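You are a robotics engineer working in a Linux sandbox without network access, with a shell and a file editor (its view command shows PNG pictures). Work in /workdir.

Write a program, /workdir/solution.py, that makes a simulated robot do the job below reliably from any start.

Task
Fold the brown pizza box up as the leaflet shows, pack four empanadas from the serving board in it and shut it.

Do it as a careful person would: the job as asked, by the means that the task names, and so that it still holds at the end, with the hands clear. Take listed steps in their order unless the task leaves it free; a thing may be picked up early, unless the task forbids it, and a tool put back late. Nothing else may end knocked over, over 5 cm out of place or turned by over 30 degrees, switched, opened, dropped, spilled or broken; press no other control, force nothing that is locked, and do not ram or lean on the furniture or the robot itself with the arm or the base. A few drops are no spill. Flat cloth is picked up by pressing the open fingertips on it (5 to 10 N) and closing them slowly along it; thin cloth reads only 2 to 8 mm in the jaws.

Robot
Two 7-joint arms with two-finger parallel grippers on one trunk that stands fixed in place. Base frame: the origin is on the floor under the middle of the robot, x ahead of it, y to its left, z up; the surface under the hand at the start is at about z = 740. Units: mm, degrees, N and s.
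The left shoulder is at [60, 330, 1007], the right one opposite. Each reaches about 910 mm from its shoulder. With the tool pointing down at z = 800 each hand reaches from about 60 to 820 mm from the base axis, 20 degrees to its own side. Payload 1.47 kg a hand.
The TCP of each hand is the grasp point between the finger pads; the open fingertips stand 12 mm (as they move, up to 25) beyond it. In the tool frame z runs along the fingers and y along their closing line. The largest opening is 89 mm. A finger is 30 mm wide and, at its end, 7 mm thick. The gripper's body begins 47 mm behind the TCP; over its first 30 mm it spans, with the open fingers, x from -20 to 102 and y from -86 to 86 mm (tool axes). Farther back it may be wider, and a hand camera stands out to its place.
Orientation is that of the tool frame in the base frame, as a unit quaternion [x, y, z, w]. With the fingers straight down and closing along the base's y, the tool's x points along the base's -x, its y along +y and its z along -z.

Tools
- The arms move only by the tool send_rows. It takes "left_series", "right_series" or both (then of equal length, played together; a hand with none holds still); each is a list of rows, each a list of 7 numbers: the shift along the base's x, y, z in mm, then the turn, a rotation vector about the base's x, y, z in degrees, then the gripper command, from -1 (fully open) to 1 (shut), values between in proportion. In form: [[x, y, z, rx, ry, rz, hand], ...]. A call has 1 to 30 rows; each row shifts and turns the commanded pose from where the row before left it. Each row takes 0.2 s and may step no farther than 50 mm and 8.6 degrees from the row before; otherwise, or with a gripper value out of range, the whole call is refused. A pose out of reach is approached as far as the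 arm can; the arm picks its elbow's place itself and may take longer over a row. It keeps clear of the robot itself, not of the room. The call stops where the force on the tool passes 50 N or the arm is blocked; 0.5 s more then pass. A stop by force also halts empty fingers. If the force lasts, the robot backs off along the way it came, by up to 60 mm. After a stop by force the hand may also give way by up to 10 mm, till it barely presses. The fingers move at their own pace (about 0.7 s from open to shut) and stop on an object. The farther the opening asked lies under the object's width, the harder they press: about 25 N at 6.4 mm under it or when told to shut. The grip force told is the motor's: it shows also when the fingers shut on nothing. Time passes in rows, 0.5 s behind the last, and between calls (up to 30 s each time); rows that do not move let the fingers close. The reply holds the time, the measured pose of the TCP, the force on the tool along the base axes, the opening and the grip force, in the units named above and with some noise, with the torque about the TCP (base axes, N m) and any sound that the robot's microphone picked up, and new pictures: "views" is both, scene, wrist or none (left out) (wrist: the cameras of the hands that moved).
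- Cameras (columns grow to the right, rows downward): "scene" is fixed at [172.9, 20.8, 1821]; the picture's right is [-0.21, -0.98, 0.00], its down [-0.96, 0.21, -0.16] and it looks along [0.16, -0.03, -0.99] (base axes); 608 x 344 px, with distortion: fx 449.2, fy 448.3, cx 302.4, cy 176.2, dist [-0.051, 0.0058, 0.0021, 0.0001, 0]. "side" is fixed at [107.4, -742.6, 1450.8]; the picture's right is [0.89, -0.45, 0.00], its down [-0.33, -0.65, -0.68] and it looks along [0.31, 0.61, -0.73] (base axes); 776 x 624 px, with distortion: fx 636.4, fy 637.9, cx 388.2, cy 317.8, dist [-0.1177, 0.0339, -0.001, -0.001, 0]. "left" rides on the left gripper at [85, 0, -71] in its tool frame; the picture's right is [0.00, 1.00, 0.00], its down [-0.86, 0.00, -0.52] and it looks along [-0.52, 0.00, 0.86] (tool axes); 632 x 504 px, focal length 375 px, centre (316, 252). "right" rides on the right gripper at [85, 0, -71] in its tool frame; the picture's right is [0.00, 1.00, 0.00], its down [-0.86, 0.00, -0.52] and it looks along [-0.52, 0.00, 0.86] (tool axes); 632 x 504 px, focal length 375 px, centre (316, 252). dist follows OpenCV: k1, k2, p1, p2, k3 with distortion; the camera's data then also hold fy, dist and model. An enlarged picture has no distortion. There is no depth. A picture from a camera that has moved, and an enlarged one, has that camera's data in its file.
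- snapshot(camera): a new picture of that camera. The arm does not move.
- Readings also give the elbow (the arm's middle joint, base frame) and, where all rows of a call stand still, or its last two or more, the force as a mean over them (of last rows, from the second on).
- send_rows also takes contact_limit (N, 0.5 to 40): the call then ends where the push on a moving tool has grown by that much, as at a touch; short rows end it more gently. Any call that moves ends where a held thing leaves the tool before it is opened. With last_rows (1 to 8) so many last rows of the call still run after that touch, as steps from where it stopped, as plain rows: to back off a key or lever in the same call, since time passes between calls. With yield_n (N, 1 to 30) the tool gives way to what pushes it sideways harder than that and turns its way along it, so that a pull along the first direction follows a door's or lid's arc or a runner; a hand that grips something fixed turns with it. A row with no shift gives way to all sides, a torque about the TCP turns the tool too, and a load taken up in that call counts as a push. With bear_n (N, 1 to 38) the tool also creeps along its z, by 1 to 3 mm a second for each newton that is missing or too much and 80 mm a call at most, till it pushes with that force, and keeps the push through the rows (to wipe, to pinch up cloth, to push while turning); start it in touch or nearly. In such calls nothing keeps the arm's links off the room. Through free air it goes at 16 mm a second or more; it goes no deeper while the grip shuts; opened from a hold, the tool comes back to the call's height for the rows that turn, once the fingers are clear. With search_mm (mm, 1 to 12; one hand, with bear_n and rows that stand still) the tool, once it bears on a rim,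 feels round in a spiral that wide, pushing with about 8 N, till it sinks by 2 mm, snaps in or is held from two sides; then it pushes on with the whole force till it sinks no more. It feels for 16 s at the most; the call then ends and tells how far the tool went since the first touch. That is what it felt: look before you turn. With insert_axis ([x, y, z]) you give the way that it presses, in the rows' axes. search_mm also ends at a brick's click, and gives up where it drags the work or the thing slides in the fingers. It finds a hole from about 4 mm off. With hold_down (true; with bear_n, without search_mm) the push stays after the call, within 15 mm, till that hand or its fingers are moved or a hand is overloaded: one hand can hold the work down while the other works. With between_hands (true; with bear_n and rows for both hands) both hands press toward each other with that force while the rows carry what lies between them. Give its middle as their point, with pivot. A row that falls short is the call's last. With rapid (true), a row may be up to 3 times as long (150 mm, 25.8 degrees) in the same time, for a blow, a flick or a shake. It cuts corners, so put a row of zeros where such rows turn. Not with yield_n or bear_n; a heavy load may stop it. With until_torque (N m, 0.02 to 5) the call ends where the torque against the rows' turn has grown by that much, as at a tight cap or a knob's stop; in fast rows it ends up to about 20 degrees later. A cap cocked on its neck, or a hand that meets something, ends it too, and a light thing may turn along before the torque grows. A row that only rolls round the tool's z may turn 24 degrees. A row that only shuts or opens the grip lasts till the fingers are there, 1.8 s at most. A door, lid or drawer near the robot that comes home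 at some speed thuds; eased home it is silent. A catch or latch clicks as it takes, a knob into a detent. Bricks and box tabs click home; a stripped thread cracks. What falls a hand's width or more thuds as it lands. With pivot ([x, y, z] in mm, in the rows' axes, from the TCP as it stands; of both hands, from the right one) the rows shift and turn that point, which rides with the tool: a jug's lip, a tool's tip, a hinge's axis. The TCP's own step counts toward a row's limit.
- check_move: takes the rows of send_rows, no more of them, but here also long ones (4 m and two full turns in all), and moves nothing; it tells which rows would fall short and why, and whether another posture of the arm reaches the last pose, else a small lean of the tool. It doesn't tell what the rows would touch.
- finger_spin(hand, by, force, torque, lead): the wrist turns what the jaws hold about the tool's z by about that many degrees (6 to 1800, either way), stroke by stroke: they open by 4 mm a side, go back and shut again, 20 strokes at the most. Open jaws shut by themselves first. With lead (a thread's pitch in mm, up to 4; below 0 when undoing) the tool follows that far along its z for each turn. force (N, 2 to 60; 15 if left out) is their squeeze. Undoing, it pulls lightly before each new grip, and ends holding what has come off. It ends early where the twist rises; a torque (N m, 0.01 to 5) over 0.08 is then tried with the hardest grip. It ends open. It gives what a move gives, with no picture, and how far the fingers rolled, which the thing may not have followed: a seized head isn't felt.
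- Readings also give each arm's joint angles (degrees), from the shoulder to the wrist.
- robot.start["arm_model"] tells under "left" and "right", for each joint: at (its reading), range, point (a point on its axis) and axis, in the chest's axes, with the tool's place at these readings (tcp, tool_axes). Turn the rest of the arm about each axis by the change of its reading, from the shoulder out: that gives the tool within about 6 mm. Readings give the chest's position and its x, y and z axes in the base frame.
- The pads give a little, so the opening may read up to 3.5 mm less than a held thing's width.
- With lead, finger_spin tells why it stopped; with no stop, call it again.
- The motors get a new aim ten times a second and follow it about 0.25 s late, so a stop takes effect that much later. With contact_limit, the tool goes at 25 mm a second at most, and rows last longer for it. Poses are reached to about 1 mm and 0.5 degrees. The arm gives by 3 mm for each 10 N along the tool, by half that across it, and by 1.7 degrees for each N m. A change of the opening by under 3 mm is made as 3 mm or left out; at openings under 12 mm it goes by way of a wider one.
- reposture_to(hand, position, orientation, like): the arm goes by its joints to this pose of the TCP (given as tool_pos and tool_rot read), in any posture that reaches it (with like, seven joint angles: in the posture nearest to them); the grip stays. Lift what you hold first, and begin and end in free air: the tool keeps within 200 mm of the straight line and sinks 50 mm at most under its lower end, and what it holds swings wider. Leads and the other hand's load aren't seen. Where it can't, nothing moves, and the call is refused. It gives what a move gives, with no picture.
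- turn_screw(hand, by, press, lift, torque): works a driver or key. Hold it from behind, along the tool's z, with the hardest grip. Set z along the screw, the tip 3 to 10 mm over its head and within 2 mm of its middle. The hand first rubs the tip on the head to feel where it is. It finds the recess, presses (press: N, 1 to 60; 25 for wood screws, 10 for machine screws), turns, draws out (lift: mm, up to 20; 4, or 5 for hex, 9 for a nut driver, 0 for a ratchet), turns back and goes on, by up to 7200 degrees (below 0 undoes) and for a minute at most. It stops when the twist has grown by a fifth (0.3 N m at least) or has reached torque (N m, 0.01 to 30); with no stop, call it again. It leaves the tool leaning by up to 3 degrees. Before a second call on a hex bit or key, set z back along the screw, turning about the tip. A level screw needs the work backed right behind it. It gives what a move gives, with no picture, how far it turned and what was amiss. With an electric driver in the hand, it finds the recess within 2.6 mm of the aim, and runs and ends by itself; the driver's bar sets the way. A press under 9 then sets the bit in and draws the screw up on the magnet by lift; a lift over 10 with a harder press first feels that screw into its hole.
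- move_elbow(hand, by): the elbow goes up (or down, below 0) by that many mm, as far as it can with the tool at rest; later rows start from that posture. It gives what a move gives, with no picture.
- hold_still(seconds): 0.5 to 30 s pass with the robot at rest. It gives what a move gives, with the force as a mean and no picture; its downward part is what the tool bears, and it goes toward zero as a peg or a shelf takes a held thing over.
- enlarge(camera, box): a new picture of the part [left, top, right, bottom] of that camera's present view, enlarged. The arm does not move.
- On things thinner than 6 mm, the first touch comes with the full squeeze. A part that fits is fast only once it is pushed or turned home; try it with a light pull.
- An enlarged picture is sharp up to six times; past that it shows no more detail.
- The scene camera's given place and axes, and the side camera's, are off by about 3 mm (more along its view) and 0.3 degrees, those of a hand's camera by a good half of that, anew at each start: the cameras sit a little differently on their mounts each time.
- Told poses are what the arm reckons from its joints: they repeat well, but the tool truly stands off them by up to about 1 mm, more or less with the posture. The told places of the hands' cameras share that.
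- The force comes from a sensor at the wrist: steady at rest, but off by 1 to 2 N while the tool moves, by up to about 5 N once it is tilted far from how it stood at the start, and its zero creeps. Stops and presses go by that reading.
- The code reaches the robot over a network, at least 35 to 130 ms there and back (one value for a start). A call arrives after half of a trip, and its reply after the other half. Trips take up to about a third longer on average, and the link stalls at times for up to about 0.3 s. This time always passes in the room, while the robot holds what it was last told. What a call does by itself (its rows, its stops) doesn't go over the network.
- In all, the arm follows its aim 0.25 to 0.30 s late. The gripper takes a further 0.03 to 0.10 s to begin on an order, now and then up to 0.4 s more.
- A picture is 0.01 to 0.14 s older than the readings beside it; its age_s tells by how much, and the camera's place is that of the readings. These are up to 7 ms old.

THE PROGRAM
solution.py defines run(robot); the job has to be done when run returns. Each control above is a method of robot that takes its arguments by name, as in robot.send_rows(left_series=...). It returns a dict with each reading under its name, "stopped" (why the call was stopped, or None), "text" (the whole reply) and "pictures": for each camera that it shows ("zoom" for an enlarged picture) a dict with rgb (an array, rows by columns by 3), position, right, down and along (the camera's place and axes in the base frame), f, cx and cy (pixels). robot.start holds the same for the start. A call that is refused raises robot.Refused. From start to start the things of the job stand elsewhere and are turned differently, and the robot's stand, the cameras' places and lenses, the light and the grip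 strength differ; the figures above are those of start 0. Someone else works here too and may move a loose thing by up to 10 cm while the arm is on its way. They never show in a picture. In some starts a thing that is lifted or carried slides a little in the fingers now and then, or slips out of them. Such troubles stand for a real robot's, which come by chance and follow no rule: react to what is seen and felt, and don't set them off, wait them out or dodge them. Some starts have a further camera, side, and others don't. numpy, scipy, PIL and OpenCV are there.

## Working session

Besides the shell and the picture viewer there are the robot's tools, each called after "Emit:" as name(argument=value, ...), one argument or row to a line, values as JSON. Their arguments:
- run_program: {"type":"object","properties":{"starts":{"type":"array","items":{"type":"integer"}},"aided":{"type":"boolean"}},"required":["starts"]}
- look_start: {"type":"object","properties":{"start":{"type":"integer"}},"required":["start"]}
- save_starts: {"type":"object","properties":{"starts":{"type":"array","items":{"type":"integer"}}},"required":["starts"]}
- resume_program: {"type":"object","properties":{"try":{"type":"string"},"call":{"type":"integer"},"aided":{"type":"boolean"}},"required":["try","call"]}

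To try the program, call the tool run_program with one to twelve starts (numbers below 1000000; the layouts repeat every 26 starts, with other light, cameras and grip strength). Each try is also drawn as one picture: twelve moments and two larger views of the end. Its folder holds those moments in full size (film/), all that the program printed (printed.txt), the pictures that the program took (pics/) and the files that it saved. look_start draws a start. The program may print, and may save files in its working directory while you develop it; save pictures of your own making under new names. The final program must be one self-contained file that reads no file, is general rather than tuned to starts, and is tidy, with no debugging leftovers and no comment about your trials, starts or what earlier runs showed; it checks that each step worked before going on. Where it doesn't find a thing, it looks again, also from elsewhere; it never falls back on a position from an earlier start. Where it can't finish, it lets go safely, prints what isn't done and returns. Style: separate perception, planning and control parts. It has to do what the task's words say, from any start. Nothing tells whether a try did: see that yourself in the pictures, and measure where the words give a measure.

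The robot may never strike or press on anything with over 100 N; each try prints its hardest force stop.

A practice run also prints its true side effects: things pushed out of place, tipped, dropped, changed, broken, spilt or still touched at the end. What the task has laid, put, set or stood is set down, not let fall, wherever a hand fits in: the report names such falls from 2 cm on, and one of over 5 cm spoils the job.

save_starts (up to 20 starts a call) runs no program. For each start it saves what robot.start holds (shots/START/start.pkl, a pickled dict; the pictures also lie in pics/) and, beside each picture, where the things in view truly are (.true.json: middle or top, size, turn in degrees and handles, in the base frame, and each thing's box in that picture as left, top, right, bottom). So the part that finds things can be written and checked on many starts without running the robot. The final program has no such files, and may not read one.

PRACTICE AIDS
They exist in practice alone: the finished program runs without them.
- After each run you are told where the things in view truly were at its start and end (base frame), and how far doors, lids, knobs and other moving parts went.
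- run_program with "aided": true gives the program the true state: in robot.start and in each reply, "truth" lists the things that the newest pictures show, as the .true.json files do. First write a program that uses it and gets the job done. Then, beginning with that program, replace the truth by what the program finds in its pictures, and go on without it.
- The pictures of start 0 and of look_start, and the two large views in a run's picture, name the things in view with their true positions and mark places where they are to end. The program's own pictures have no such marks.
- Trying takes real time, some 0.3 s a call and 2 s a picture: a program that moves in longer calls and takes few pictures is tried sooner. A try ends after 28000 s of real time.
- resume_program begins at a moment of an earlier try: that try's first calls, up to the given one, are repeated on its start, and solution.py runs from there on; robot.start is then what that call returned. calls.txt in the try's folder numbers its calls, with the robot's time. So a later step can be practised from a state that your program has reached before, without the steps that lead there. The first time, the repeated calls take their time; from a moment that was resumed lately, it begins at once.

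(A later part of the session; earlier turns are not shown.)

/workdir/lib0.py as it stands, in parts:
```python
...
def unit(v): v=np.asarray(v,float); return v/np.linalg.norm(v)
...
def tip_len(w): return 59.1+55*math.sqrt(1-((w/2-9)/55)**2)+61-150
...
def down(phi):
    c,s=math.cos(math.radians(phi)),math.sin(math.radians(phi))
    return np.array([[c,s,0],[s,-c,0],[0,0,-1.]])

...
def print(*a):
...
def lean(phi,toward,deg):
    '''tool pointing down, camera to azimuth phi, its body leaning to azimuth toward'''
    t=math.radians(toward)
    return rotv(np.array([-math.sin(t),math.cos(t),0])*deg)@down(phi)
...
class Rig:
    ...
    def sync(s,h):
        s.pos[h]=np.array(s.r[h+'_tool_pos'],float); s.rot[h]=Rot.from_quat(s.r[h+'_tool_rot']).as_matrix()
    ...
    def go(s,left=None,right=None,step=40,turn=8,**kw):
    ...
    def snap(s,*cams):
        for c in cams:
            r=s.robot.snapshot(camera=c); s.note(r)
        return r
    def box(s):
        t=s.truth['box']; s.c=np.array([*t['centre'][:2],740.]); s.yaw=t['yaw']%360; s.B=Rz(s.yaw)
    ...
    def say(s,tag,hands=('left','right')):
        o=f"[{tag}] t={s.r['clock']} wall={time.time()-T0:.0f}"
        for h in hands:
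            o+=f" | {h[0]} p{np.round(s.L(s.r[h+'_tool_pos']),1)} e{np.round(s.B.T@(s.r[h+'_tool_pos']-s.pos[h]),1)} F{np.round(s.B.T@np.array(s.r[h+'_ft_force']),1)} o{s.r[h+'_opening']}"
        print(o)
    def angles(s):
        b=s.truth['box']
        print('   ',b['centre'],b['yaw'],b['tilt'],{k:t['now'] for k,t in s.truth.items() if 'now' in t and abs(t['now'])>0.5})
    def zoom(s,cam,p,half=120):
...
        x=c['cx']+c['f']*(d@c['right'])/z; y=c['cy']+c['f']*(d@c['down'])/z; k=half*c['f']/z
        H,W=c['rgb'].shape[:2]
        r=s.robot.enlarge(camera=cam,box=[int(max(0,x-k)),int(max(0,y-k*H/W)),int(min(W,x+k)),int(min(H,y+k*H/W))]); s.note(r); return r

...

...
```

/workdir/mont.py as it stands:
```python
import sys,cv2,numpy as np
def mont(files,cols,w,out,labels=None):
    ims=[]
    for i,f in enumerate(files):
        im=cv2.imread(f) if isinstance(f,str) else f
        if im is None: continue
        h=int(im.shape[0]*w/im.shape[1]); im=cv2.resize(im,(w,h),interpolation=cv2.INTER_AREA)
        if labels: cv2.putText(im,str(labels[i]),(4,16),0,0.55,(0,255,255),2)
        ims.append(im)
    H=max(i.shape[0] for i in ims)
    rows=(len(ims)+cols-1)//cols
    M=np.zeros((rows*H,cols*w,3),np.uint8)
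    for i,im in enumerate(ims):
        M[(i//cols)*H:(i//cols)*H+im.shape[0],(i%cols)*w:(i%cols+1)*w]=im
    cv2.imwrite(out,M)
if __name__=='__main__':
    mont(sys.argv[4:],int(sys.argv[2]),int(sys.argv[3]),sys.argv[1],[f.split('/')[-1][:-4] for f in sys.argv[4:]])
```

```bash
cd /workdir; d=$(ls -d runs/* | tail -1); echo $d; cat $d/log.txt; python3 mont.py my/m.png 3 600 $(ls $d/pics/*zoom.png | tail -2)
```

```text
runs/011_start15
in ang 135.5 F [-1.9  0.7  2.8] p [-99.3 -19.4  60.5] 0
released ang 62.1 F [-0.2  0.6  0. ] p [-174.   -18.9   68.5] 0
in ang 135.5 F [-1.8  0.2  3.3] p [-99.5 -19.5  60.4] 0
dwell ang 135.8 F [-1.8  0.5  3.3] p [-99.3 -19.3  60.1] 0
released ang 63.8 F [-0.1  0.1 -0.2] p [-173.9  -19.5   68.8] 0
in ang 135.3 F [-1.4  0.4  2.5] p [-98.1 -19.8  60.7] 0
w28 ang 138.4 F [ 2.2  1.3 10.8] p [-96.6 -19.6  58.4] 0
w22 ang 142.6 F [ 9.   2.7 19.5] p [-94.1 -19.8  55.5] 0ls: cannot access 'runs/011_start15/pics/*zoom.png': No such file or directory
Traceback (most recent call last):
  File "/workdir/mont.py", line 17, in <module>
    mont(sys.argv[4:],int(sys.argv[2]),int(sys.argv[3]),sys.argv[1],[f.split('/')[-1][:-4] for f in sys.argv[4:]])
    ~~~~^^^^^^^^^^^^^^^^^^^^^^^^^^^^^^^^^^^^^^^^^^^^^^^^^^^^^^^^^^^^^^^^^^^^^^^^^^^^^^^^^^^^^^^^^^^^^^^^^^^^^^^^^^
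  File "/workdir/mont.py", line 10, in mont
    H=max(i.shape[0] for i in ims)
ValueError: max() iterable argument is empty
```

```bash
cd /workdir
python3 - <<'E'
s=open('/workdir/lib0.py').read()
s=s.replace("c=s.robot.start['pictures'][cam]; d=","c=s.cam(cam); d=")
s+='''
    def cam(s,name):
        if not hasattr(s,'cams'): s.cams=dict(s.robot.start.get('pictures') or {})
        if name not in s.cams: s.cams[name]=s.snap(name)['pictures'][name]
        return s.cams[name]
    def inward(s,h):
        d=SH[h]-s.pos[h]; d[2]=0; return unit(d)
    def hold(s,h,u,v,R,n=28,w=3,wd=0,via=90):
        off=(0,0); low=min((R@np.array([x,y,0]))[2] for x in (-14,14) for y in (-6,6))
        s.sync(h); s.go(**{h:[s.T(u,v,via,R,wd),s.T(u,v,w+3-low,R,wd)]})
        p=s.pos[h]+[0,0,-3]; q=p+np.array([0,0,-0.5*n])+s.inward(h)*0.17*n
        s.go(**{h:[(p+[0,0,-1],None,None,5),(q,None,None,6)]})
        f=-np.array(s.r[h+'_ft_force'])@s.rot[h][:,2]
        s.say('pre-hold %.1f'%f,[h]); keep=s.pos[h]
        s.go(**{h:[(None,None,None,3)]},bear_n=float(np.clip(f,0.8*n,n*1.2)*1.0),hold_down=True); s.pos[h]=keep
        s.free=getattr(s,'free',{}); s.free[h]=p; s.say('held',[h]); s.box()
    def unhold(s,h,up=90):
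        s.go(**{h:[(s.free[h]+[0,0,2],None,None,3),(s.free[h]+[0,0,up],None,None)]}); s.sync(h)
    def now(s,k): return s.truth[k]['now'] if k in s.truth else None
SH={'left':np.array([60,330,1007.]),'right':np.array([60,-330,1007.])}
'''
open('/workdir/lib0.py','w').write(s)
E
cat > steps.py <<'E'
def fold_side(g,sg,v=15):
    name='right side' if sg>0 else 'left side'
    g.hold('left',-sg*55,-10,lean(-90,-90,12))
    R=lean(-90,0 if sg>0 else 180,5)
    def T(u,w,wd=50): return g.T(sg*u,v,w,R,wd,(0,-sg*wd/2))
    g.sync('right'); g.go(right=[T(175,90),T(175,4)])
    g.go(right=[(*T(175,-0.4),6),(*T(169,-0.4),5),(*T(162,-1.5),5)]); g.say('push',['right'])
    p=g.pos['right']; f=lambda t:np.array([-sg*48*(1-math.cos(math.radians(t))),0,48*math.sin(math.radians(t))+min(1.5,t/4)])
    g.go(right=[(p+g.B@f(t),None,None) for t in np.arange(4,53,4)]); g.say('arc %s'%g.now(name),['right'])
    g.go(right=[T(135,34),T(118,32,34),T(96,26,34)],step=6); g.say('over %s'%g.now(name),['right'])
    g.go(right=[T(150,30,34),T(150,90,34)],step=10); g.angles()
    g.unhold('left'); g.box()
def fold_ear(g,h,sg,end,phi,top=150):
    """sg: +1 right side; end: -1 front, +1 back"""
    name=('right' if sg>0 else 'left')+(' front ear' if end<0 else ' back ear')
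    R=down(phi)
    def T(a,r,w=12):
        a=math.radians(a); return g.T(sg*(121.5-r*math.sin(a)),end*(78.2+r*math.cos(a)),w,R)
    g.sync(h); g.go(**{h:[T(-50,64,90),T(-50,64)]})
    for a0,a1 in ((-40,30),(40,80),(90,top-25)):
        g.go(**{h:[T(a,46) for a in range(a0,a1+1,10)]}); g.say('ear %s side %s'%(g.now(name),g.now(name.split()[0]+' side')),[h])
    g.go(**{h:[T(a,46) for a in range(top-35,20,-15)]+[T(20,46,90)]}); g.angles()
E
cat > e9.py <<'E'
def run(robot):
    g=Rig(robot); g.box()
    g.go(right=[g.T(-100,60,200,down(-90))]); g.snap('scene','side')
    fold_side(g,-1); g.snap('side')
    fold_side(g,1); g.snap('side')
    g.go(left=[g.T(0,-200,150,down(-20))])
    g.hold('right',0,70,down(90),15)
    g.snap('side','scene')
    fold_ear(g,'left',1,-1,-60); g.snap('side')
    fold_ear(g,'left',-1,-1,-60); g.snap('side')
E
cat lib0.py steps.py e9.py > solution.py
```

```text
(no output)
```

```bash
cd /workdir; ls; cat lib0.py; cat steps.py; cat e9.py
```

```text
e1.py
e2.py
e3.py
e4.py
e5.py
e6.py
e7.py
e8.py
e9.py
geo.py
lib0.py
mont.py
my
pics
rect.py
runs
shots
solution.py
start0
steps.py
summ.py
import json, math, time
import numpy as np, cv2
from scipy.spatial.transform import Rotation as Rot

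def rotv(v): return Rot.from_rotvec(np.radians(v)).as_matrix()
def rvec(R): return np.degrees(Rot.from_matrix(R).as_rotvec())
def unit(v): v=np.asarray(v,float); return v/np.linalg.norm(v)
def Rz(a): return rotv([0,0,a])
def tip_len(w): return 59.1+55*math.sqrt(1-((w/2-9)/55)**2)+61-150
def grip_cmd(w): return float(np.clip(1-2*w/88.9,-1,1))
def down(phi):
    c,s=math.cos(math.radians(phi)),math.sin(math.radians(phi))
    return np.array([[c,s,0],[s,-c,0],[0,0,-1.]])

np.set_printoptions(suppress=True,linewidth=200)
def print(*a):
    with open('log.txt','a') as f: f.write(' '.join(str(x) for x in a)+'\n')
def lean(phi,toward,deg):
    '''tool pointing down, camera to azimuth phi, its body leaning to azimuth toward'''
    t=math.radians(toward)
    return rotv(np.array([-math.sin(t),math.cos(t),0])*deg)@down(phi)
T0=time.time()
class Rig:
    def __init__(s,robot):
        s.robot=robot; s.r=robot.start; s.pos={}; s.rot={}; s.w={}; s.truth={}
        for h in ('left','right'):
            s.sync(h); s.w[h]=s.r[h+'_opening']
        s.note(robot.start)
    def note(s,r):
        for t in r.get('truth',[]) or []:
            s.truth[t['name'].replace('brown pizza box','').strip() or 'box']=t
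    def sync(s,h):
        s.pos[h]=np.array(s.r[h+'_tool_pos'],float); s.rot[h]=Rot.from_quat(s.r[h+'_tool_rot']).as_matrix()
    def rows(s,h,way,step=40,turn=8):
        p,R,w=s.pos[h],s.rot[h],s.w[h]; out=[]
        for t in way:
            q,Q,g=t[:3]
            q=p if q is None else np.asarray(q,float); Q=R if Q is None else Q; g=w if g is None else g
            rv=rvec(Q@R.T); n=max(1,int(math.ceil(max(np.linalg.norm(q-p)/step,np.linalg.norm(rv)/turn))),t[3] if len(t)>3 else 1)
            for i in range(n): out.append([*((q-p)/n),*(rv/n),grip_cmd(w+(g-w)*(i+1)/n)])
            p,R,w=q,Q,g
        return out,(p,R,w)
    def go(s,left=None,right=None,step=40,turn=8,**kw):
        ser={};end={}
        for h,way in (('left',left),('right',right)):
            if way: ser[h],end[h]=s.rows(h,way,step,turn)
        n=max(len(v) for v in ser.values())
        for h in ser: ser[h]+= [[0]*6+[ser[h][-1][6]]]*(n-len(ser[h]))
        for i in range(0,n,30):
            t0=time.time()
            s.r=s.robot.send_rows(**{h+'_series':[[float(x) for x in row] for row in v[i:i+30]] for h,v in ser.items()},**kw)
            s.note(s.r)
            if s.r['stopped']:
                'as much as was asked' in s.r['stopped'] or print('STOP',s.r['stopped'][:130])
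                for h in ser: s.sync(h); s.w[h]=end[h][2]
                return s.r
        for h in ser:
            s.pos[h],s.rot[h],s.w[h]=end[h]
            if 'bear_n' in kw: s.sync(h)
        return s.r
    def snap(s,*cams):
        for c in cams:
            r=s.robot.snapshot(camera=c); s.note(r)
        return r
    def box(s):
        t=s.truth['box']; s.c=np.array([*t['centre'][:2],740.]); s.yaw=t['yaw']%360; s.B=Rz(s.yaw)
    def P(s,u,v,w): return s.c+s.B@np.array([u,v,w],float)
    def L(s,p): return s.B.T@(np.asarray(p)-s.c)
    def say(s,tag,hands=('left','right')):
        o=f"[{tag}] t={s.r['clock']} wall={time.time()-T0:.0f}"
        for h in hands:
            o+=f" | {h[0]} p{np.round(s.L(s.r[h+'_tool_pos']),1)} e{np.round(s.B.T@(s.r[h+'_tool_pos']-s.pos[h]),1)} F{np.round(s.B.T@np.array(s.r[h+'_ft_force']),1)} o{s.r[h+'_opening']}"
        print(o)
    def angles(s):
        b=s.truth['box']
        print('   ',b['centre'],b['yaw'],b['tilt'],{k:t['now'] for k,t in s.truth.items() if 'now' in t and abs(t['now'])>0.5})
    def zoom(s,cam,p,half=120):
        c=s.cam(cam); d=np.asarray(p)-c['position']; z=d@c['along']
        x=c['cx']+c['f']*(d@c['right'])/z; y=c['cy']+c['f']*(d@c['down'])/z; k=half*c['f']/z
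        H,W=c['rgb'].shape[:2]
        r=s.robot.enlarge(camera=cam,box=[int(max(0,x-k)),int(max(0,y-k*H/W)),int(min(W,x+k)),int(min(H,y+k*H/W))]); s.note(r); return r

    def T(s,u,v,w,R,wd=0,off=(0,0)):
        """pose that puts the tool point (off x, off y, fingertip) on the box point"""
        R=s.B@R
        return (s.P(u,v,w)-R@np.array([off[0],off[1],tip_len(wd)]),R,wd)
    def press(s,h,n):
        r=s.go(**{h:[(None,None,None,6)]},bear_n=n,hold_down=True); return r
    def still(s,t=0.6):
        s.r=s.robot.hold_still(seconds=t); s.note(s.r)
        for h in ('left','right'):
            if h+'_mean force' in s.r: s.r[h+'_ft_force']=s.r[h+'_mean force']

    def F(s,h): return s.B.T@np.array(s.r[h+'_ft_force'])
    def shift(s,h,d,step=40,**kw):
        return s.go(**{h:[(s.pos[h]+s.B@np.array(d,float),None,None)]},step=step,**kw)
    def fix(s,h,t):
        s.sync(h); return s.go(**{h:[t]})
    def touch(s,h,d,n=2,step=0.35):
        return s.shift(h,d,step,contact_limit=n)

    def cam(s,name):
        if not hasattr(s,'cams'): s.cams=dict(s.robot.start.get('pictures') or {})
        if name not in s.cams: s.cams[name]=s.snap(name)['pictures'][name]
        return s.cams[name]
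    def inward(s,h):
        d=SH[h]-s.pos[h]; d[2]=0; return unit(d)
    def hold(s,h,u,v,R,n=28,w=3,wd=0,via=90):
        off=(0,0); low=min((R@np.array([x,y,0]))[2] for x in (-14,14) for y in (-6,6))
        s.sync(h); s.go(**{h:[s.T(u,v,via,R,wd),s.T(u,v,w+3-low,R,wd)]})
        p=s.pos[h]+[0,0,-3]; q=p+np.array([0,0,-0.5*n])+s.inward(h)*0.17*n
        s.go(**{h:[(p+[0,0,-1],None,None,5),(q,None,None,6)]})
        f=-np.array(s.r[h+'_ft_force'])@s.rot[h][:,2]
        s.say('pre-hold %.1f'%f,[h]); keep=s.pos[h]
        s.go(**{h:[(None,None,None,3)]},bear_n=float(np.clip(f,0.8*n,n*1.2)*1.0),hold_down=True); s.pos[h]=keep
        s.free=getattr(s,'free',{}); s.free[h]=p; s.say('held',[h]); s.box()
    def unhold(s,h,up=90):
        s.go(**{h:[(s.free[h]+[0,0,2],None,None,3),(s.free[h]+[0,0,up],None,None)]}); s.sync(h)
    def now(s,k): return s.truth[k]['now'] if k in s.truth else None
SH={'left':np.array([60,330,1007.]),'right':np.array([60,-330,1007.])}
def fold_side(g,sg,v=15):
    name='right side' if sg>0 else 'left side'
    g.hold('left',-sg*55,-10,lean(-90,-90,12))
    R=lean(-90,0 if sg>0 else 180,5)
    def T(u,w,wd=50): return g.T(sg*u,v,w,R,wd,(0,-sg*wd/2))
    g.sync('right'); g.go(right=[T(175,90),T(175,4)])
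    g.go(right=[(*T(175,-0.4),6),(*T(169,-0.4),5),(*T(162,-1.5),5)]); g.say('push',['right'])
    p=g.pos['right']; f=lambda t:np.array([-sg*48*(1-math.cos(math.radians(t))),0,48*math.sin(math.radians(t))+min(1.5,t/4)])
    g.go(right=[(p+g.B@f(t),None,None) for t in np.arange(4,53,4)]); g.say('arc %s'%g.now(name),['right'])
    g.go(right=[T(135,34),T(118,32,34),T(96,26,34)],step=6); g.say('over %s'%g.now(name),['right'])
    g.go(right=[T(150,30,34),T(150,90,34)],step=10); g.angles()
    g.unhold('left'); g.box()
def fold_ear(g,h,sg,end,phi,top=150):
    """sg: +1 right side; end: -1 front, +1 back"""
    name=('right' if sg>0 else 'left')+(' front ear' if end<0 else ' back ear')
    R=down(phi)
    def T(a,r,w=12):
        a=math.radians(a); return g.T(sg*(121.5-r*math.sin(a)),end*(78.2+r*math.cos(a)),w,R)
    g.sync(h); g.go(**{h:[T(-50,64,90),T(-50,64)]})
    for a0,a1 in ((-40,30),(40,80),(90,top-25)):
        g.go(**{h:[T(a,46) for a in range(a0,a1+1,10)]}); g.say('ear %s side %s'%(g.now(name),g.now(name.split()[0]+' side')),[h])
    g.go(**{h:[T(a,46) for a in range(top-35,20,-15)]+[T(20,46,90)]}); g.angles()
def run(robot):
    g=Rig(robot); g.box()
    g.go(right=[g.T(-100,60,200,down(-90))]); g.snap('scene','side')
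    fold_side(g,-1); g.snap('side')
    fold_side(g,1); g.snap('side')
    g.go(left=[g.T(0,-200,150,down(-20))])
    g.hold('right',0,70,down(90),15)
    g.snap('side','scene')
    fold_ear(g,'left',1,-1,-60); g.snap('side')
    fold_ear(g,'left',-1,-1,-60); g.snap('side')
```

Emit:
run_program(
  starts=[15],
  aided=true,
)

```text
start 15: the program ran to its end; ended at 86 s after 41 calls; force stops 0; side effects: emp box is still touched; emp box back is still touched; picture: runs/012_start15/film.png
truly, at the start (base frame, mm): brown pizza box middle [424.0, -174.0, 741.0], turned -175.0 degrees; empanada middle [411.0, 253.0, 766.0], turned -144.0 degrees; brown pizza box inside top [424.0, -176.0, 743.0], turned -175.0 degrees; empanada middle [355.0, 305.0, 766.0], turned -135.0 degrees; empanada middle [455.0, 190.0, 766.0], turned -137.0 degrees; empanada middle [508.0, 136.0, 766.0], turned -142.0 degrees; brown pizza box left side middle [569.0, -161.0, 741.0], turned to 0.0 degrees (shut 90.0, open 0.0); brown pizza box back wall middle [434.0, -279.0, 741.0], turned to -0.0 degrees (shut 90.0, open 0.0); brown pizza box left back ear middle [578.0, -266.0, 741.0], turned to 0.0 degrees (shut 90.0, open 0.0); brown pizza box front wall middle [415.0, -68.0, 741.0], turned to -0.0 degrees (shut 90.0, open 0.0); brown pizza box left front ear middle [560.0, -54.0, 741.0], turned to -0.0 degrees (shut 90.0, open 0.0); brown pizza box wall top middle [412.0, -41.0, 741.0], turned to -0.0 degrees (shut 90.0, open 0.0); serving board middle [431.0, 223.0, 746.0], turned -139.0 degrees; brown pizza box inner wall middle [410.0, -15.0, 741.0], turned to -0.0 degrees (shut 90.0, open 0.0); brown pizza box lid middle [442.0, -379.0, 741.0],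 turned to 0.0 degrees (shut 90.0, open 0.0); brown pizza box right side middle [279.0, -187.0, 741.0], turned to 0.0 degrees (shut 90.0, open 0.0)
truly, at the end (base frame, mm): brown pizza box middle [422.0, -175.0, 741.0], turned -175.0 degrees; empanada middle [411.0, 253.0, 766.0], turned -144.0 degrees; brown pizza box inside top [422.0, -176.0, 743.0], turned -175.0 degrees; empanada middle [355.0, 305.0, 766.0], turned -135.0 degrees; empanada middle [455.0, 190.0, 766.0], turned -137.0 degrees; empanada middle [508.0, 136.0, 766.0], turned -142.0 degrees; brown pizza box back wall middle [431.0, -280.0, 741.0], turned to 0.0 degrees (shut 90.0, open 0.0); brown pizza box left front ear middle [558.0, -55.0, 742.0], turned to -0.0 degrees (shut 90.0, open 0.0); brown pizza box lid middle [440.0, -380.0, 741.0], turned to -0.0 degrees (shut 90.0, open 0.0); brown pizza box wall top middle [411.0, -42.0, 742.0], turned to -0.0 degrees (shut 90.0, open 0.0); brown pizza box left back ear middle [576.0, -267.0, 742.0], turned to -0.0 degrees (shut 90.0, open 0.0); brown pizza box right back ear middle [286.0, -292.0, 742.0], turned to 0.0 degrees (shut 90.0, open 0.0); brown pizza box inner wall middle [409.0, -15.0, 742.0], turned to -0.0 degrees (shut 90.0, open 0.0); brown pizza box front wall middle [413.0, -69.0, 742.0], turned to 0.0 degrees (shut 90.0, open 0.0); brown pizza box left side middle [567.0, -162.0, 742.0], turned to 2.2 degrees (shut 90.0, open 0.0); brown pizza box right side middle [277.0, -187.0, 742.0], turned to 0.0 degrees (shut 90.0, open 0.0)
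truly, parts that move: brown pizza box left side turns from 90 (shut) to 0 (open) degrees: 0 at the start, 0 to 2.2 on the way, 2.2 at the end; brown pizza box back wall turns from 90 (shut) to 0 (open) degrees: -0 at the start, -0 to -0 on the way, 0 at the end; brown pizza box left back ear turns from 90 (shut) to 0 (open) degrees: 0 at the start, 0 to 0 on the way, -0 at the end; brown pizza box front wall turns from 90 (shut) to 0 (open) degrees: -0 at the start, -0 to -0 on the way, 0 at the end; brown pizza box left front ear turns from 90 (shut) to 0 (open) degrees: -0 at the start, -0 to -0 on the way, -0 at the end; brown pizza box wall top turns from 90 (shut) to 0 (open) degrees: -0 at the start, -0 to -0 on the way, -0 at the end; brown pizza box inner wall turns from 90 (shut) to 0 (open) degrees: -0 at the start, -0 to -0 on the way, -0 at the end; brown pizza box lid turns from 90 (shut) to 0 (open) degrees: 0 at the start, 0 to 0 on the way, -0 at the end
```

```bash
cd /workdir; cat runs/012_start15/log.txt; ls runs/012_start15/pics; cat runs/012_start15/calls.txt | cut -c1-150
```

```text
[pre-hold 19.0] t=9.8 wall=22 | l p[ 55.1 -15.3  29.4] e[-2.1  4.  13.7] F[-2.1  0.4 19.5] o0.0
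[held] t=11.0 wall=27 | l p[ 55.1 -15.3  29.4] e[-2.1  4.  13.7] F[-1.9 -0.8 22.5] o0.0
[push] t=17.0 wall=49 | r p[-143.3   15.7   25.4] e[-4.2  0.7  2.1] F[-9.2  0.8 -0.3] o52.0
[arc 2.2] t=20.2 wall=60 | r p[-119.9   15.1   62.6] e[ 0.7  0.1 -0. ] F[-0.2 -0.3 -0.1] o50.0
[over 2.2] t=22.5 wall=68 | r p[-81.3  15.   52.6] e[-0.1  0.   0.7] F[-0.1  0.1 -0.2] o34.4
    [422.0, -174.0, 741.0] -175.0 0 {'left side': 2.2}
[pre-hold 0.1] t=31.8 wall=93 | l p[-19.6 -18.8  97.4] e[32.6  0.2 81.7] F[0.  0.2 0.1] o0.0
[held] t=33.0 wall=95 | l p[-19.9 -14.6  80.5] e[32.4  4.3 64.8] F[ 0.2 -0.1  0.2] o0.0
[push] t=42.9 wall=116 | r p[-82.4  18.3 112.3] e[-221.5    3.3   89. ] F[-19.1   4.4  -4. ] o46.8
[arc 0.0] t=46.2 wall=124 | r p[-94.1  16.1 146. ] e[-214.7    1.1   83.4] F[-8.1  0.5 -9.7] o48.0
[over 0.0] t=48.4 wall=129 | r p[-133.8   15.1  139.2] e[-215.     0.1   87.3] F[-0.2  0.3 -0.1] o34.4
    [422.0, -174.0, 742.0] -175.0 0 {'left side': 2.2}
[pre-hold 14.6] t=63.9 wall=165 | r p[-0.1 70.8 27.2] e[-2.7  0.4  7.3] F[ 2.4 -0.2 14.6] o0.0
[held] t=65.2 wall=169 | r p[-0.1 70.9 27.1] e[-2.6  0.5  7.2] F[ 2.4 -0.4 14.6] o0.0
[ear 0.0 side 0.0] t=69.7 wall=187 | l p[  99.1 -118.6   36.5] e[ 0.6 -0.6  0.1] F[ 0.1 -0.  -0.1] o0.0
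[ear 0.0 side 0.0] t=71.4 wall=193 | l p[ 77.  -86.3  36.3] e[ 0.8 -0.1 -0.1] F[-0.1 -0.1  0. ] o0.0
[ear 0.0 side 0.0] t=72.8 wall=198 | l p[ 80.3 -57.   36.5] e[-1.3 -1.8  0.1] F[-0.  -0.2 -0.1] o0.0
    [422.0, -175.0, 741.0] -175.0 0 {'left side': 2.2}
[ear -0.0 side 2.2] t=80.2 wall=227 | l p[ -97.9 -117.6   36.6] e[0.6 0.4 0.2] F[0.2 0.1 0.1] o0.0
[ear -0.0 side 2.2] t=81.9 wall=233 | l p[-76.3 -85.5  36.6] e[-0.1  0.7  0.2] F[-0.1 -0.3  0.3] o0.0
[ear -0.0 side 2.2] t=83.1 wall=237 | l p[-76.6 -66.4  36.5] e[  5.1 -11.2   0.1] F[ 0.1 -0.   0.2] o0.0
    [422.0, -175.0, 741.0] -175.0 0 {'left side': 2.2}
000_left.json
000_left.png
000_right.json
000_right.png
000_scene.json
000_scene.png
000_side.json
000_side.png
002_scene.json
002_scene.png
003_side.json
003_side.png
016_side.json
016_side.png
030_side.json
030_side.png
037_side.json
037_side.png
038_scene.json
038_scene.png
045_side.json
045_side.png
053_side.json
053_side.png
1 2.8 s send_rows
2 3.0 s snapshot
3 3.1 s snapshot
4 6.9 s send_rows
5 9.8 s send_rows
6 11.0 s send_rows
7 13.1 s send_rows
8 17.0 s send_rows
9 20.2 s send_rows
10 22.5 s send_rows
11 25.5 s send_rows
12 27.4 s send_rows
13 27.5 s snapshot
14 29.0 s send_rows
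15 31.8 s send_rows
16 33.0 s send_rows
17 34.3 s send_rows
18 42.9 s send_rows
19 46.2 s send_rows
20 48.4 s send_rows
21 51.5 s send_rows
22 52.5 s send_rows
23 52.7 s snapshot
24 55.2 s send_rows
25 61.1 s send_rows
26 63.9 s send_rows
27 65.2 s send_rows
28 65.3 s snapshot
29 65.4 s snapshot
30 67.5 s send_rows
31 69.7 s send_rows
32 71.4 s send_rows
33 72.8 s send_rows
34 75.3 s send_rows
35 75.4 s snapshot
36 78.0 s send_rows
37 80.2 s send_rows
38 81.9 s send_rows
39 83.1 s send_rows
40 85.6 s send_rows
41 85.7 s snapshot
```

View /workdir/runs/012_start15/film.png

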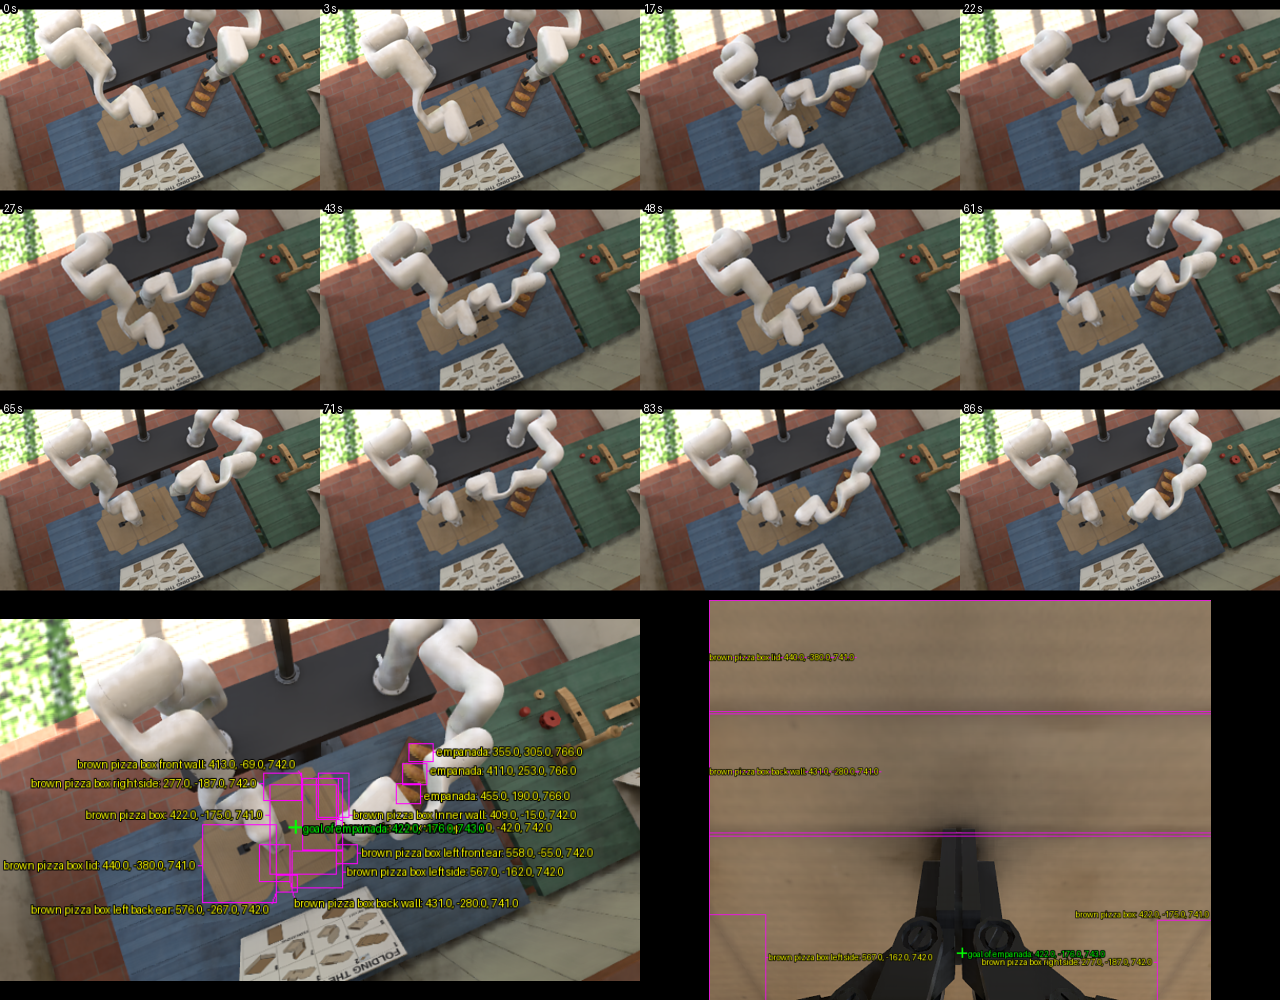

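```bash
cd /workdir
cat > steps.py <<'EOF'
def straddle(g,h,c,n,xs,A,O,press=0,squeeze=0,rho=None):
    """c crease point (u,v), n outward dir (box frame), xs +-1 camera side; A anchor corner (n,w), O outer pad tip (n,w)"""
    n3=np.array([n[0],n[1],0.]); up=np.array([0,0,1.]); o=np.array([c[0],c[1],0.])
    A=np.array(A,float); O=np.array(O,float); d=O-A
    if rho is None: rho=math.atan2(d[1],d[0])
    else: rho=math.radians(rho)
    y2=np.array([math.cos(rho),math.sin(rho)]); z2=np.array([math.sin(rho),-math.cos(rho)])
    w=min(d@y2-7,88.5); t=A+(7+w/2)*y2-tip_len(w)*z2
    y=y2[0]*n3+y2[1]*up; z=z2[0]*n3+z2[1]*up; y=y*xs; x=np.cross(y,z)
    p=g.P(*(o+t[0]*n3+t[1]*up)); s=SH[h]-p; s[2]=0
    p=p+press*(np.array([0,0,-0.5])+0.17*unit(s))
    return (p,g.B@np.array([x,y,z]).T,max(w-squeeze,0))
def edge(L,th):
    t=math.radians(th); return np.array([L*math.cos(t)+1.5*math.sin(t),1.5+L*math.sin(t)-1.5*math.cos(t)])
def roll_fold(g,h,name,c,n,L,xs,top=132,N=20,slide=8):
    S=lambda *a,**k:straddle(g,h,c,n,xs,*a,**k)
    a0=-(88.5+7-L-5); up=lambda t,z:(t[0]+[0,0,z],t[1],t[2])
    t0=S((a0,3.2),(L+5,0))
    g.sync(h); g.go(**{h:[up(t0,70)]}); g.go(**{h:[up(t0,4),(*up(t0,0),4),(*S((a0,3.2),(L+5,0),N),7)]}); g.say('down',[h]); print('   tq',g.r[h+'_torque'])
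    g.go(**{h:[(*S((a0,3.2),(L,0),N,3.5),4)]}); g.say('squeezed %s'%g.r[h+'_gripper_force'],[h])
    for a,b in ((3,15),(20,40),(45,85)):
        g.go(**{h:[S((a0+slide*min(1,th/40),3),edge(L,th),N,3.5) for th in np.arange(a,b+1,3 if a<10 else 5)]},views='none'); g.say('to %d: %s grip %s'%(b,g.now(name),g.r[h+'_gripper_force']),[h])
    g.snap('side')
    A=np.array([a0+slide,3]); e=edge(L,85)-A; rho=min(45,math.degrees(math.atan2(e[1],e[0])))
    for a,b in ((90,110),(115,top)):
        g.go(**{h:[S(A,edge(L,th),N*0.7,0,rho) for th in np.arange(a,b+1,5)]}); g.say('to %d: %s grip %s'%(b,g.now(name),g.r[h+'_gripper_force']),[h])
    g.snap('side')
    t=S(A,edge(L,50),0,0,rho)
    g.go(**{h:[(*t,4),up(t,25),(*up(t0,80)[:2],t[2])]}); g.snap('side'); g.angles(); g.box()
EOF
cat > e10.py <<'EOF'
def run(robot):
    g=Rig(robot); g.box()
    g.go(right=[g.T(-100,60,200,down(-90),88)]); g.snap('scene','side')
    roll_fold(g,'right','left side',(-121.5,0),(-1,0),48.5,1)
    roll_fold(g,'right','right side',(121.5,0),(1,0),48.5,-1)
EOF
cat lib0.py steps.py e10.py > solution.py
python3 - <<'EOF'
import sys; sys.path.insert(0,'/workdir')
exec(open('/workdir/lib0.py').read().replace("def print(*a)","def _p(*a)")); exec(open('/workdir/steps.py').read())
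class G:
    B=np.eye(3)
    def P(s,*a): return np.array(a)
print(straddle(G(),'right',(-121.5,0),(-1,0),1,(-42,3),(53.5,0)))
print(straddle(G(),'right',(121.5,0),(1,0),-1,(-42,3),(53.5,0)))
print(down(-90))
EOF
```

```text
(array([-131.11152266,    0.        ,   13.70369586]), array([[ 0.        , -0.99950696,  0.03139812],
       [-1.        ,  0.        ,  0.        ],
       [ 0.        , -0.03139812, -0.99950696]]), 88.5)
(array([131.11152266,   0.        ,  13.70369586]), array([[ 0.        , -0.99950696, -0.03139812],
       [-1.        ,  0.        ,  0.        ],
       [ 0.        ,  0.03139812, -0.99950696]]), 88.5)
[[ 0. -1.  0.]
 [-1. -0.  0.]
 [ 0.  0. -1.]]
```

Emit:
run_program(
  starts=[15],
  aided=true,
)

```text
start 15: the program ran to its end; ended at 48 s after 27 calls; force stops 0; side effects: none; picture: runs/013_start15/film.png
truly, at the start (base frame, mm): brown pizza box middle [424.0, -174.0, 741.0], turned -175.0 degrees; empanada middle [411.0, 253.0, 766.0], turned -144.0 degrees; brown pizza box inside top [424.0, -176.0, 743.0], turned -175.0 degrees; empanada middle [355.0, 305.0, 766.0], turned -135.0 degrees; empanada middle [455.0, 190.0, 766.0], turned -137.0 degrees; empanada middle [508.0, 136.0, 766.0], turned -142.0 degrees; brown pizza box left side middle [569.0, -161.0, 741.0], turned to 0.0 degrees (shut 90.0, open 0.0); brown pizza box back wall middle [434.0, -279.0, 741.0], turned to -0.0 degrees (shut 90.0, open 0.0); brown pizza box left back ear middle [578.0, -266.0, 741.0], turned to 0.0 degrees (shut 90.0, open 0.0); brown pizza box front wall middle [415.0, -68.0, 741.0], turned to -0.0 degrees (shut 90.0, open 0.0); brown pizza box left front ear middle [560.0, -54.0, 741.0], turned to -0.0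 degrees (shut 90.0, open 0.0); brown pizza box wall top middle [412.0, -41.0, 741.0], turned to -0.0 degrees (shut 90.0, open 0.0); serving board middle [431.0, 223.0, 746.0], turned -139.0 degrees; brown pizza box inner wall middle [410.0, -15.0, 741.0], turned to -0.0 degrees (shut 90.0, open 0.0); brown pizza box lid middle [442.0, -379.0, 741.0], turned to 0.0 degrees (shut 90.0, open 0.0); brown pizza box right side middle [279.0, -187.0, 741.0], turned to 0.0 degrees (shut 90.0, open 0.0)
truly, at the end (base frame, mm): brown pizza box middle [427.0, -175.0, 742.0], turned -175.0 degrees; empanada middle [411.0, 253.0, 766.0], turned -144.0 degrees; brown pizza box inside top [428.0, -176.0, 743.0], turned -175.0 degrees; empanada middle [355.0, 305.0, 766.0], turned -135.0 degrees; empanada middle [455.0, 190.0, 766.0], turned -137.0 degrees; empanada middle [508.0, 136.0, 766.0], turned -142.0 degrees; brown pizza box right side middle [283.0, -188.0, 746.0], turned to 11.2 degrees (shut 90.0, open 0.0); brown pizza box right front ear middle [273.0, -81.0, 746.0], turned to 0.0 degrees (shut 90.0, open 0.0); brown pizza box right back ear middle [292.0, -292.0, 746.0], turned to 0.0 degrees (shut 90.0, open 0.0); brown pizza box front wall middle [418.0, -69.0, 742.0], turned to 0.0 degrees (shut 90.0, open 0.0); brown pizza box back wall middle [437.0, -280.0, 742.0], turned to -0.0 degrees (shut 90.0, open 0.0); brown pizza box wall top middle [416.0, -42.0, 742.0], turned to -0.0 degrees (shut 90.0, open 0.0); brown pizza box inner wall middle [413.0, -15.0, 742.0], turned to -0.0 degrees (shut 90.0, open 0.0); brown pizza box right lid wing middle [311.0, -395.0, 742.0], turned to 0.0 degrees (shut 90.0, open 0.0); brown pizza box lid middle [446.0, -380.0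, 741.0], turned to 0.0 degrees (shut 90.0, open 0.0); brown pizza box left side middle [572.0, -162.0, 742.0], turned to 1.3 degrees (shut 90.0, open 0.0)
truly, parts that move: brown pizza box left side turns from 90 (shut) to 0 (open) degrees: 0 at the start, 0 to 12.9 on the way, 1.3 at the end; brown pizza box back wall turns from 90 (shut) to 0 (open) degrees: -0 at the start, -0 to -0 on the way, -0 at the end; brown pizza box left back ear turns from 90 (shut) to 0 (open) degrees: 0 at the start, 0 to 0 on the way, 0 at the end; brown pizza box front wall turns from 90 (shut) to 0 (open) degrees: -0 at the start, -0 to -0 on the way, 0 at the end; brown pizza box left front ear turns from 90 (shut) to 0 (open) degrees: -0 at the start, -0 to -0 on the way, 0 at the end; brown pizza box wall top turns from 90 (shut) to 0 (open) degrees: -0 at the start, -0 to -0 on the way, -0 at the end; brown pizza box inner wall turns from 90 (shut) to 0 (open) degrees: -0 at the start, -0 to -0 on the way, -0 at the end; brown pizza box lid turns from 90 (shut) to 0 (open) degrees: 0 at the start, 0 to 0 on the way, 0 at the end
```

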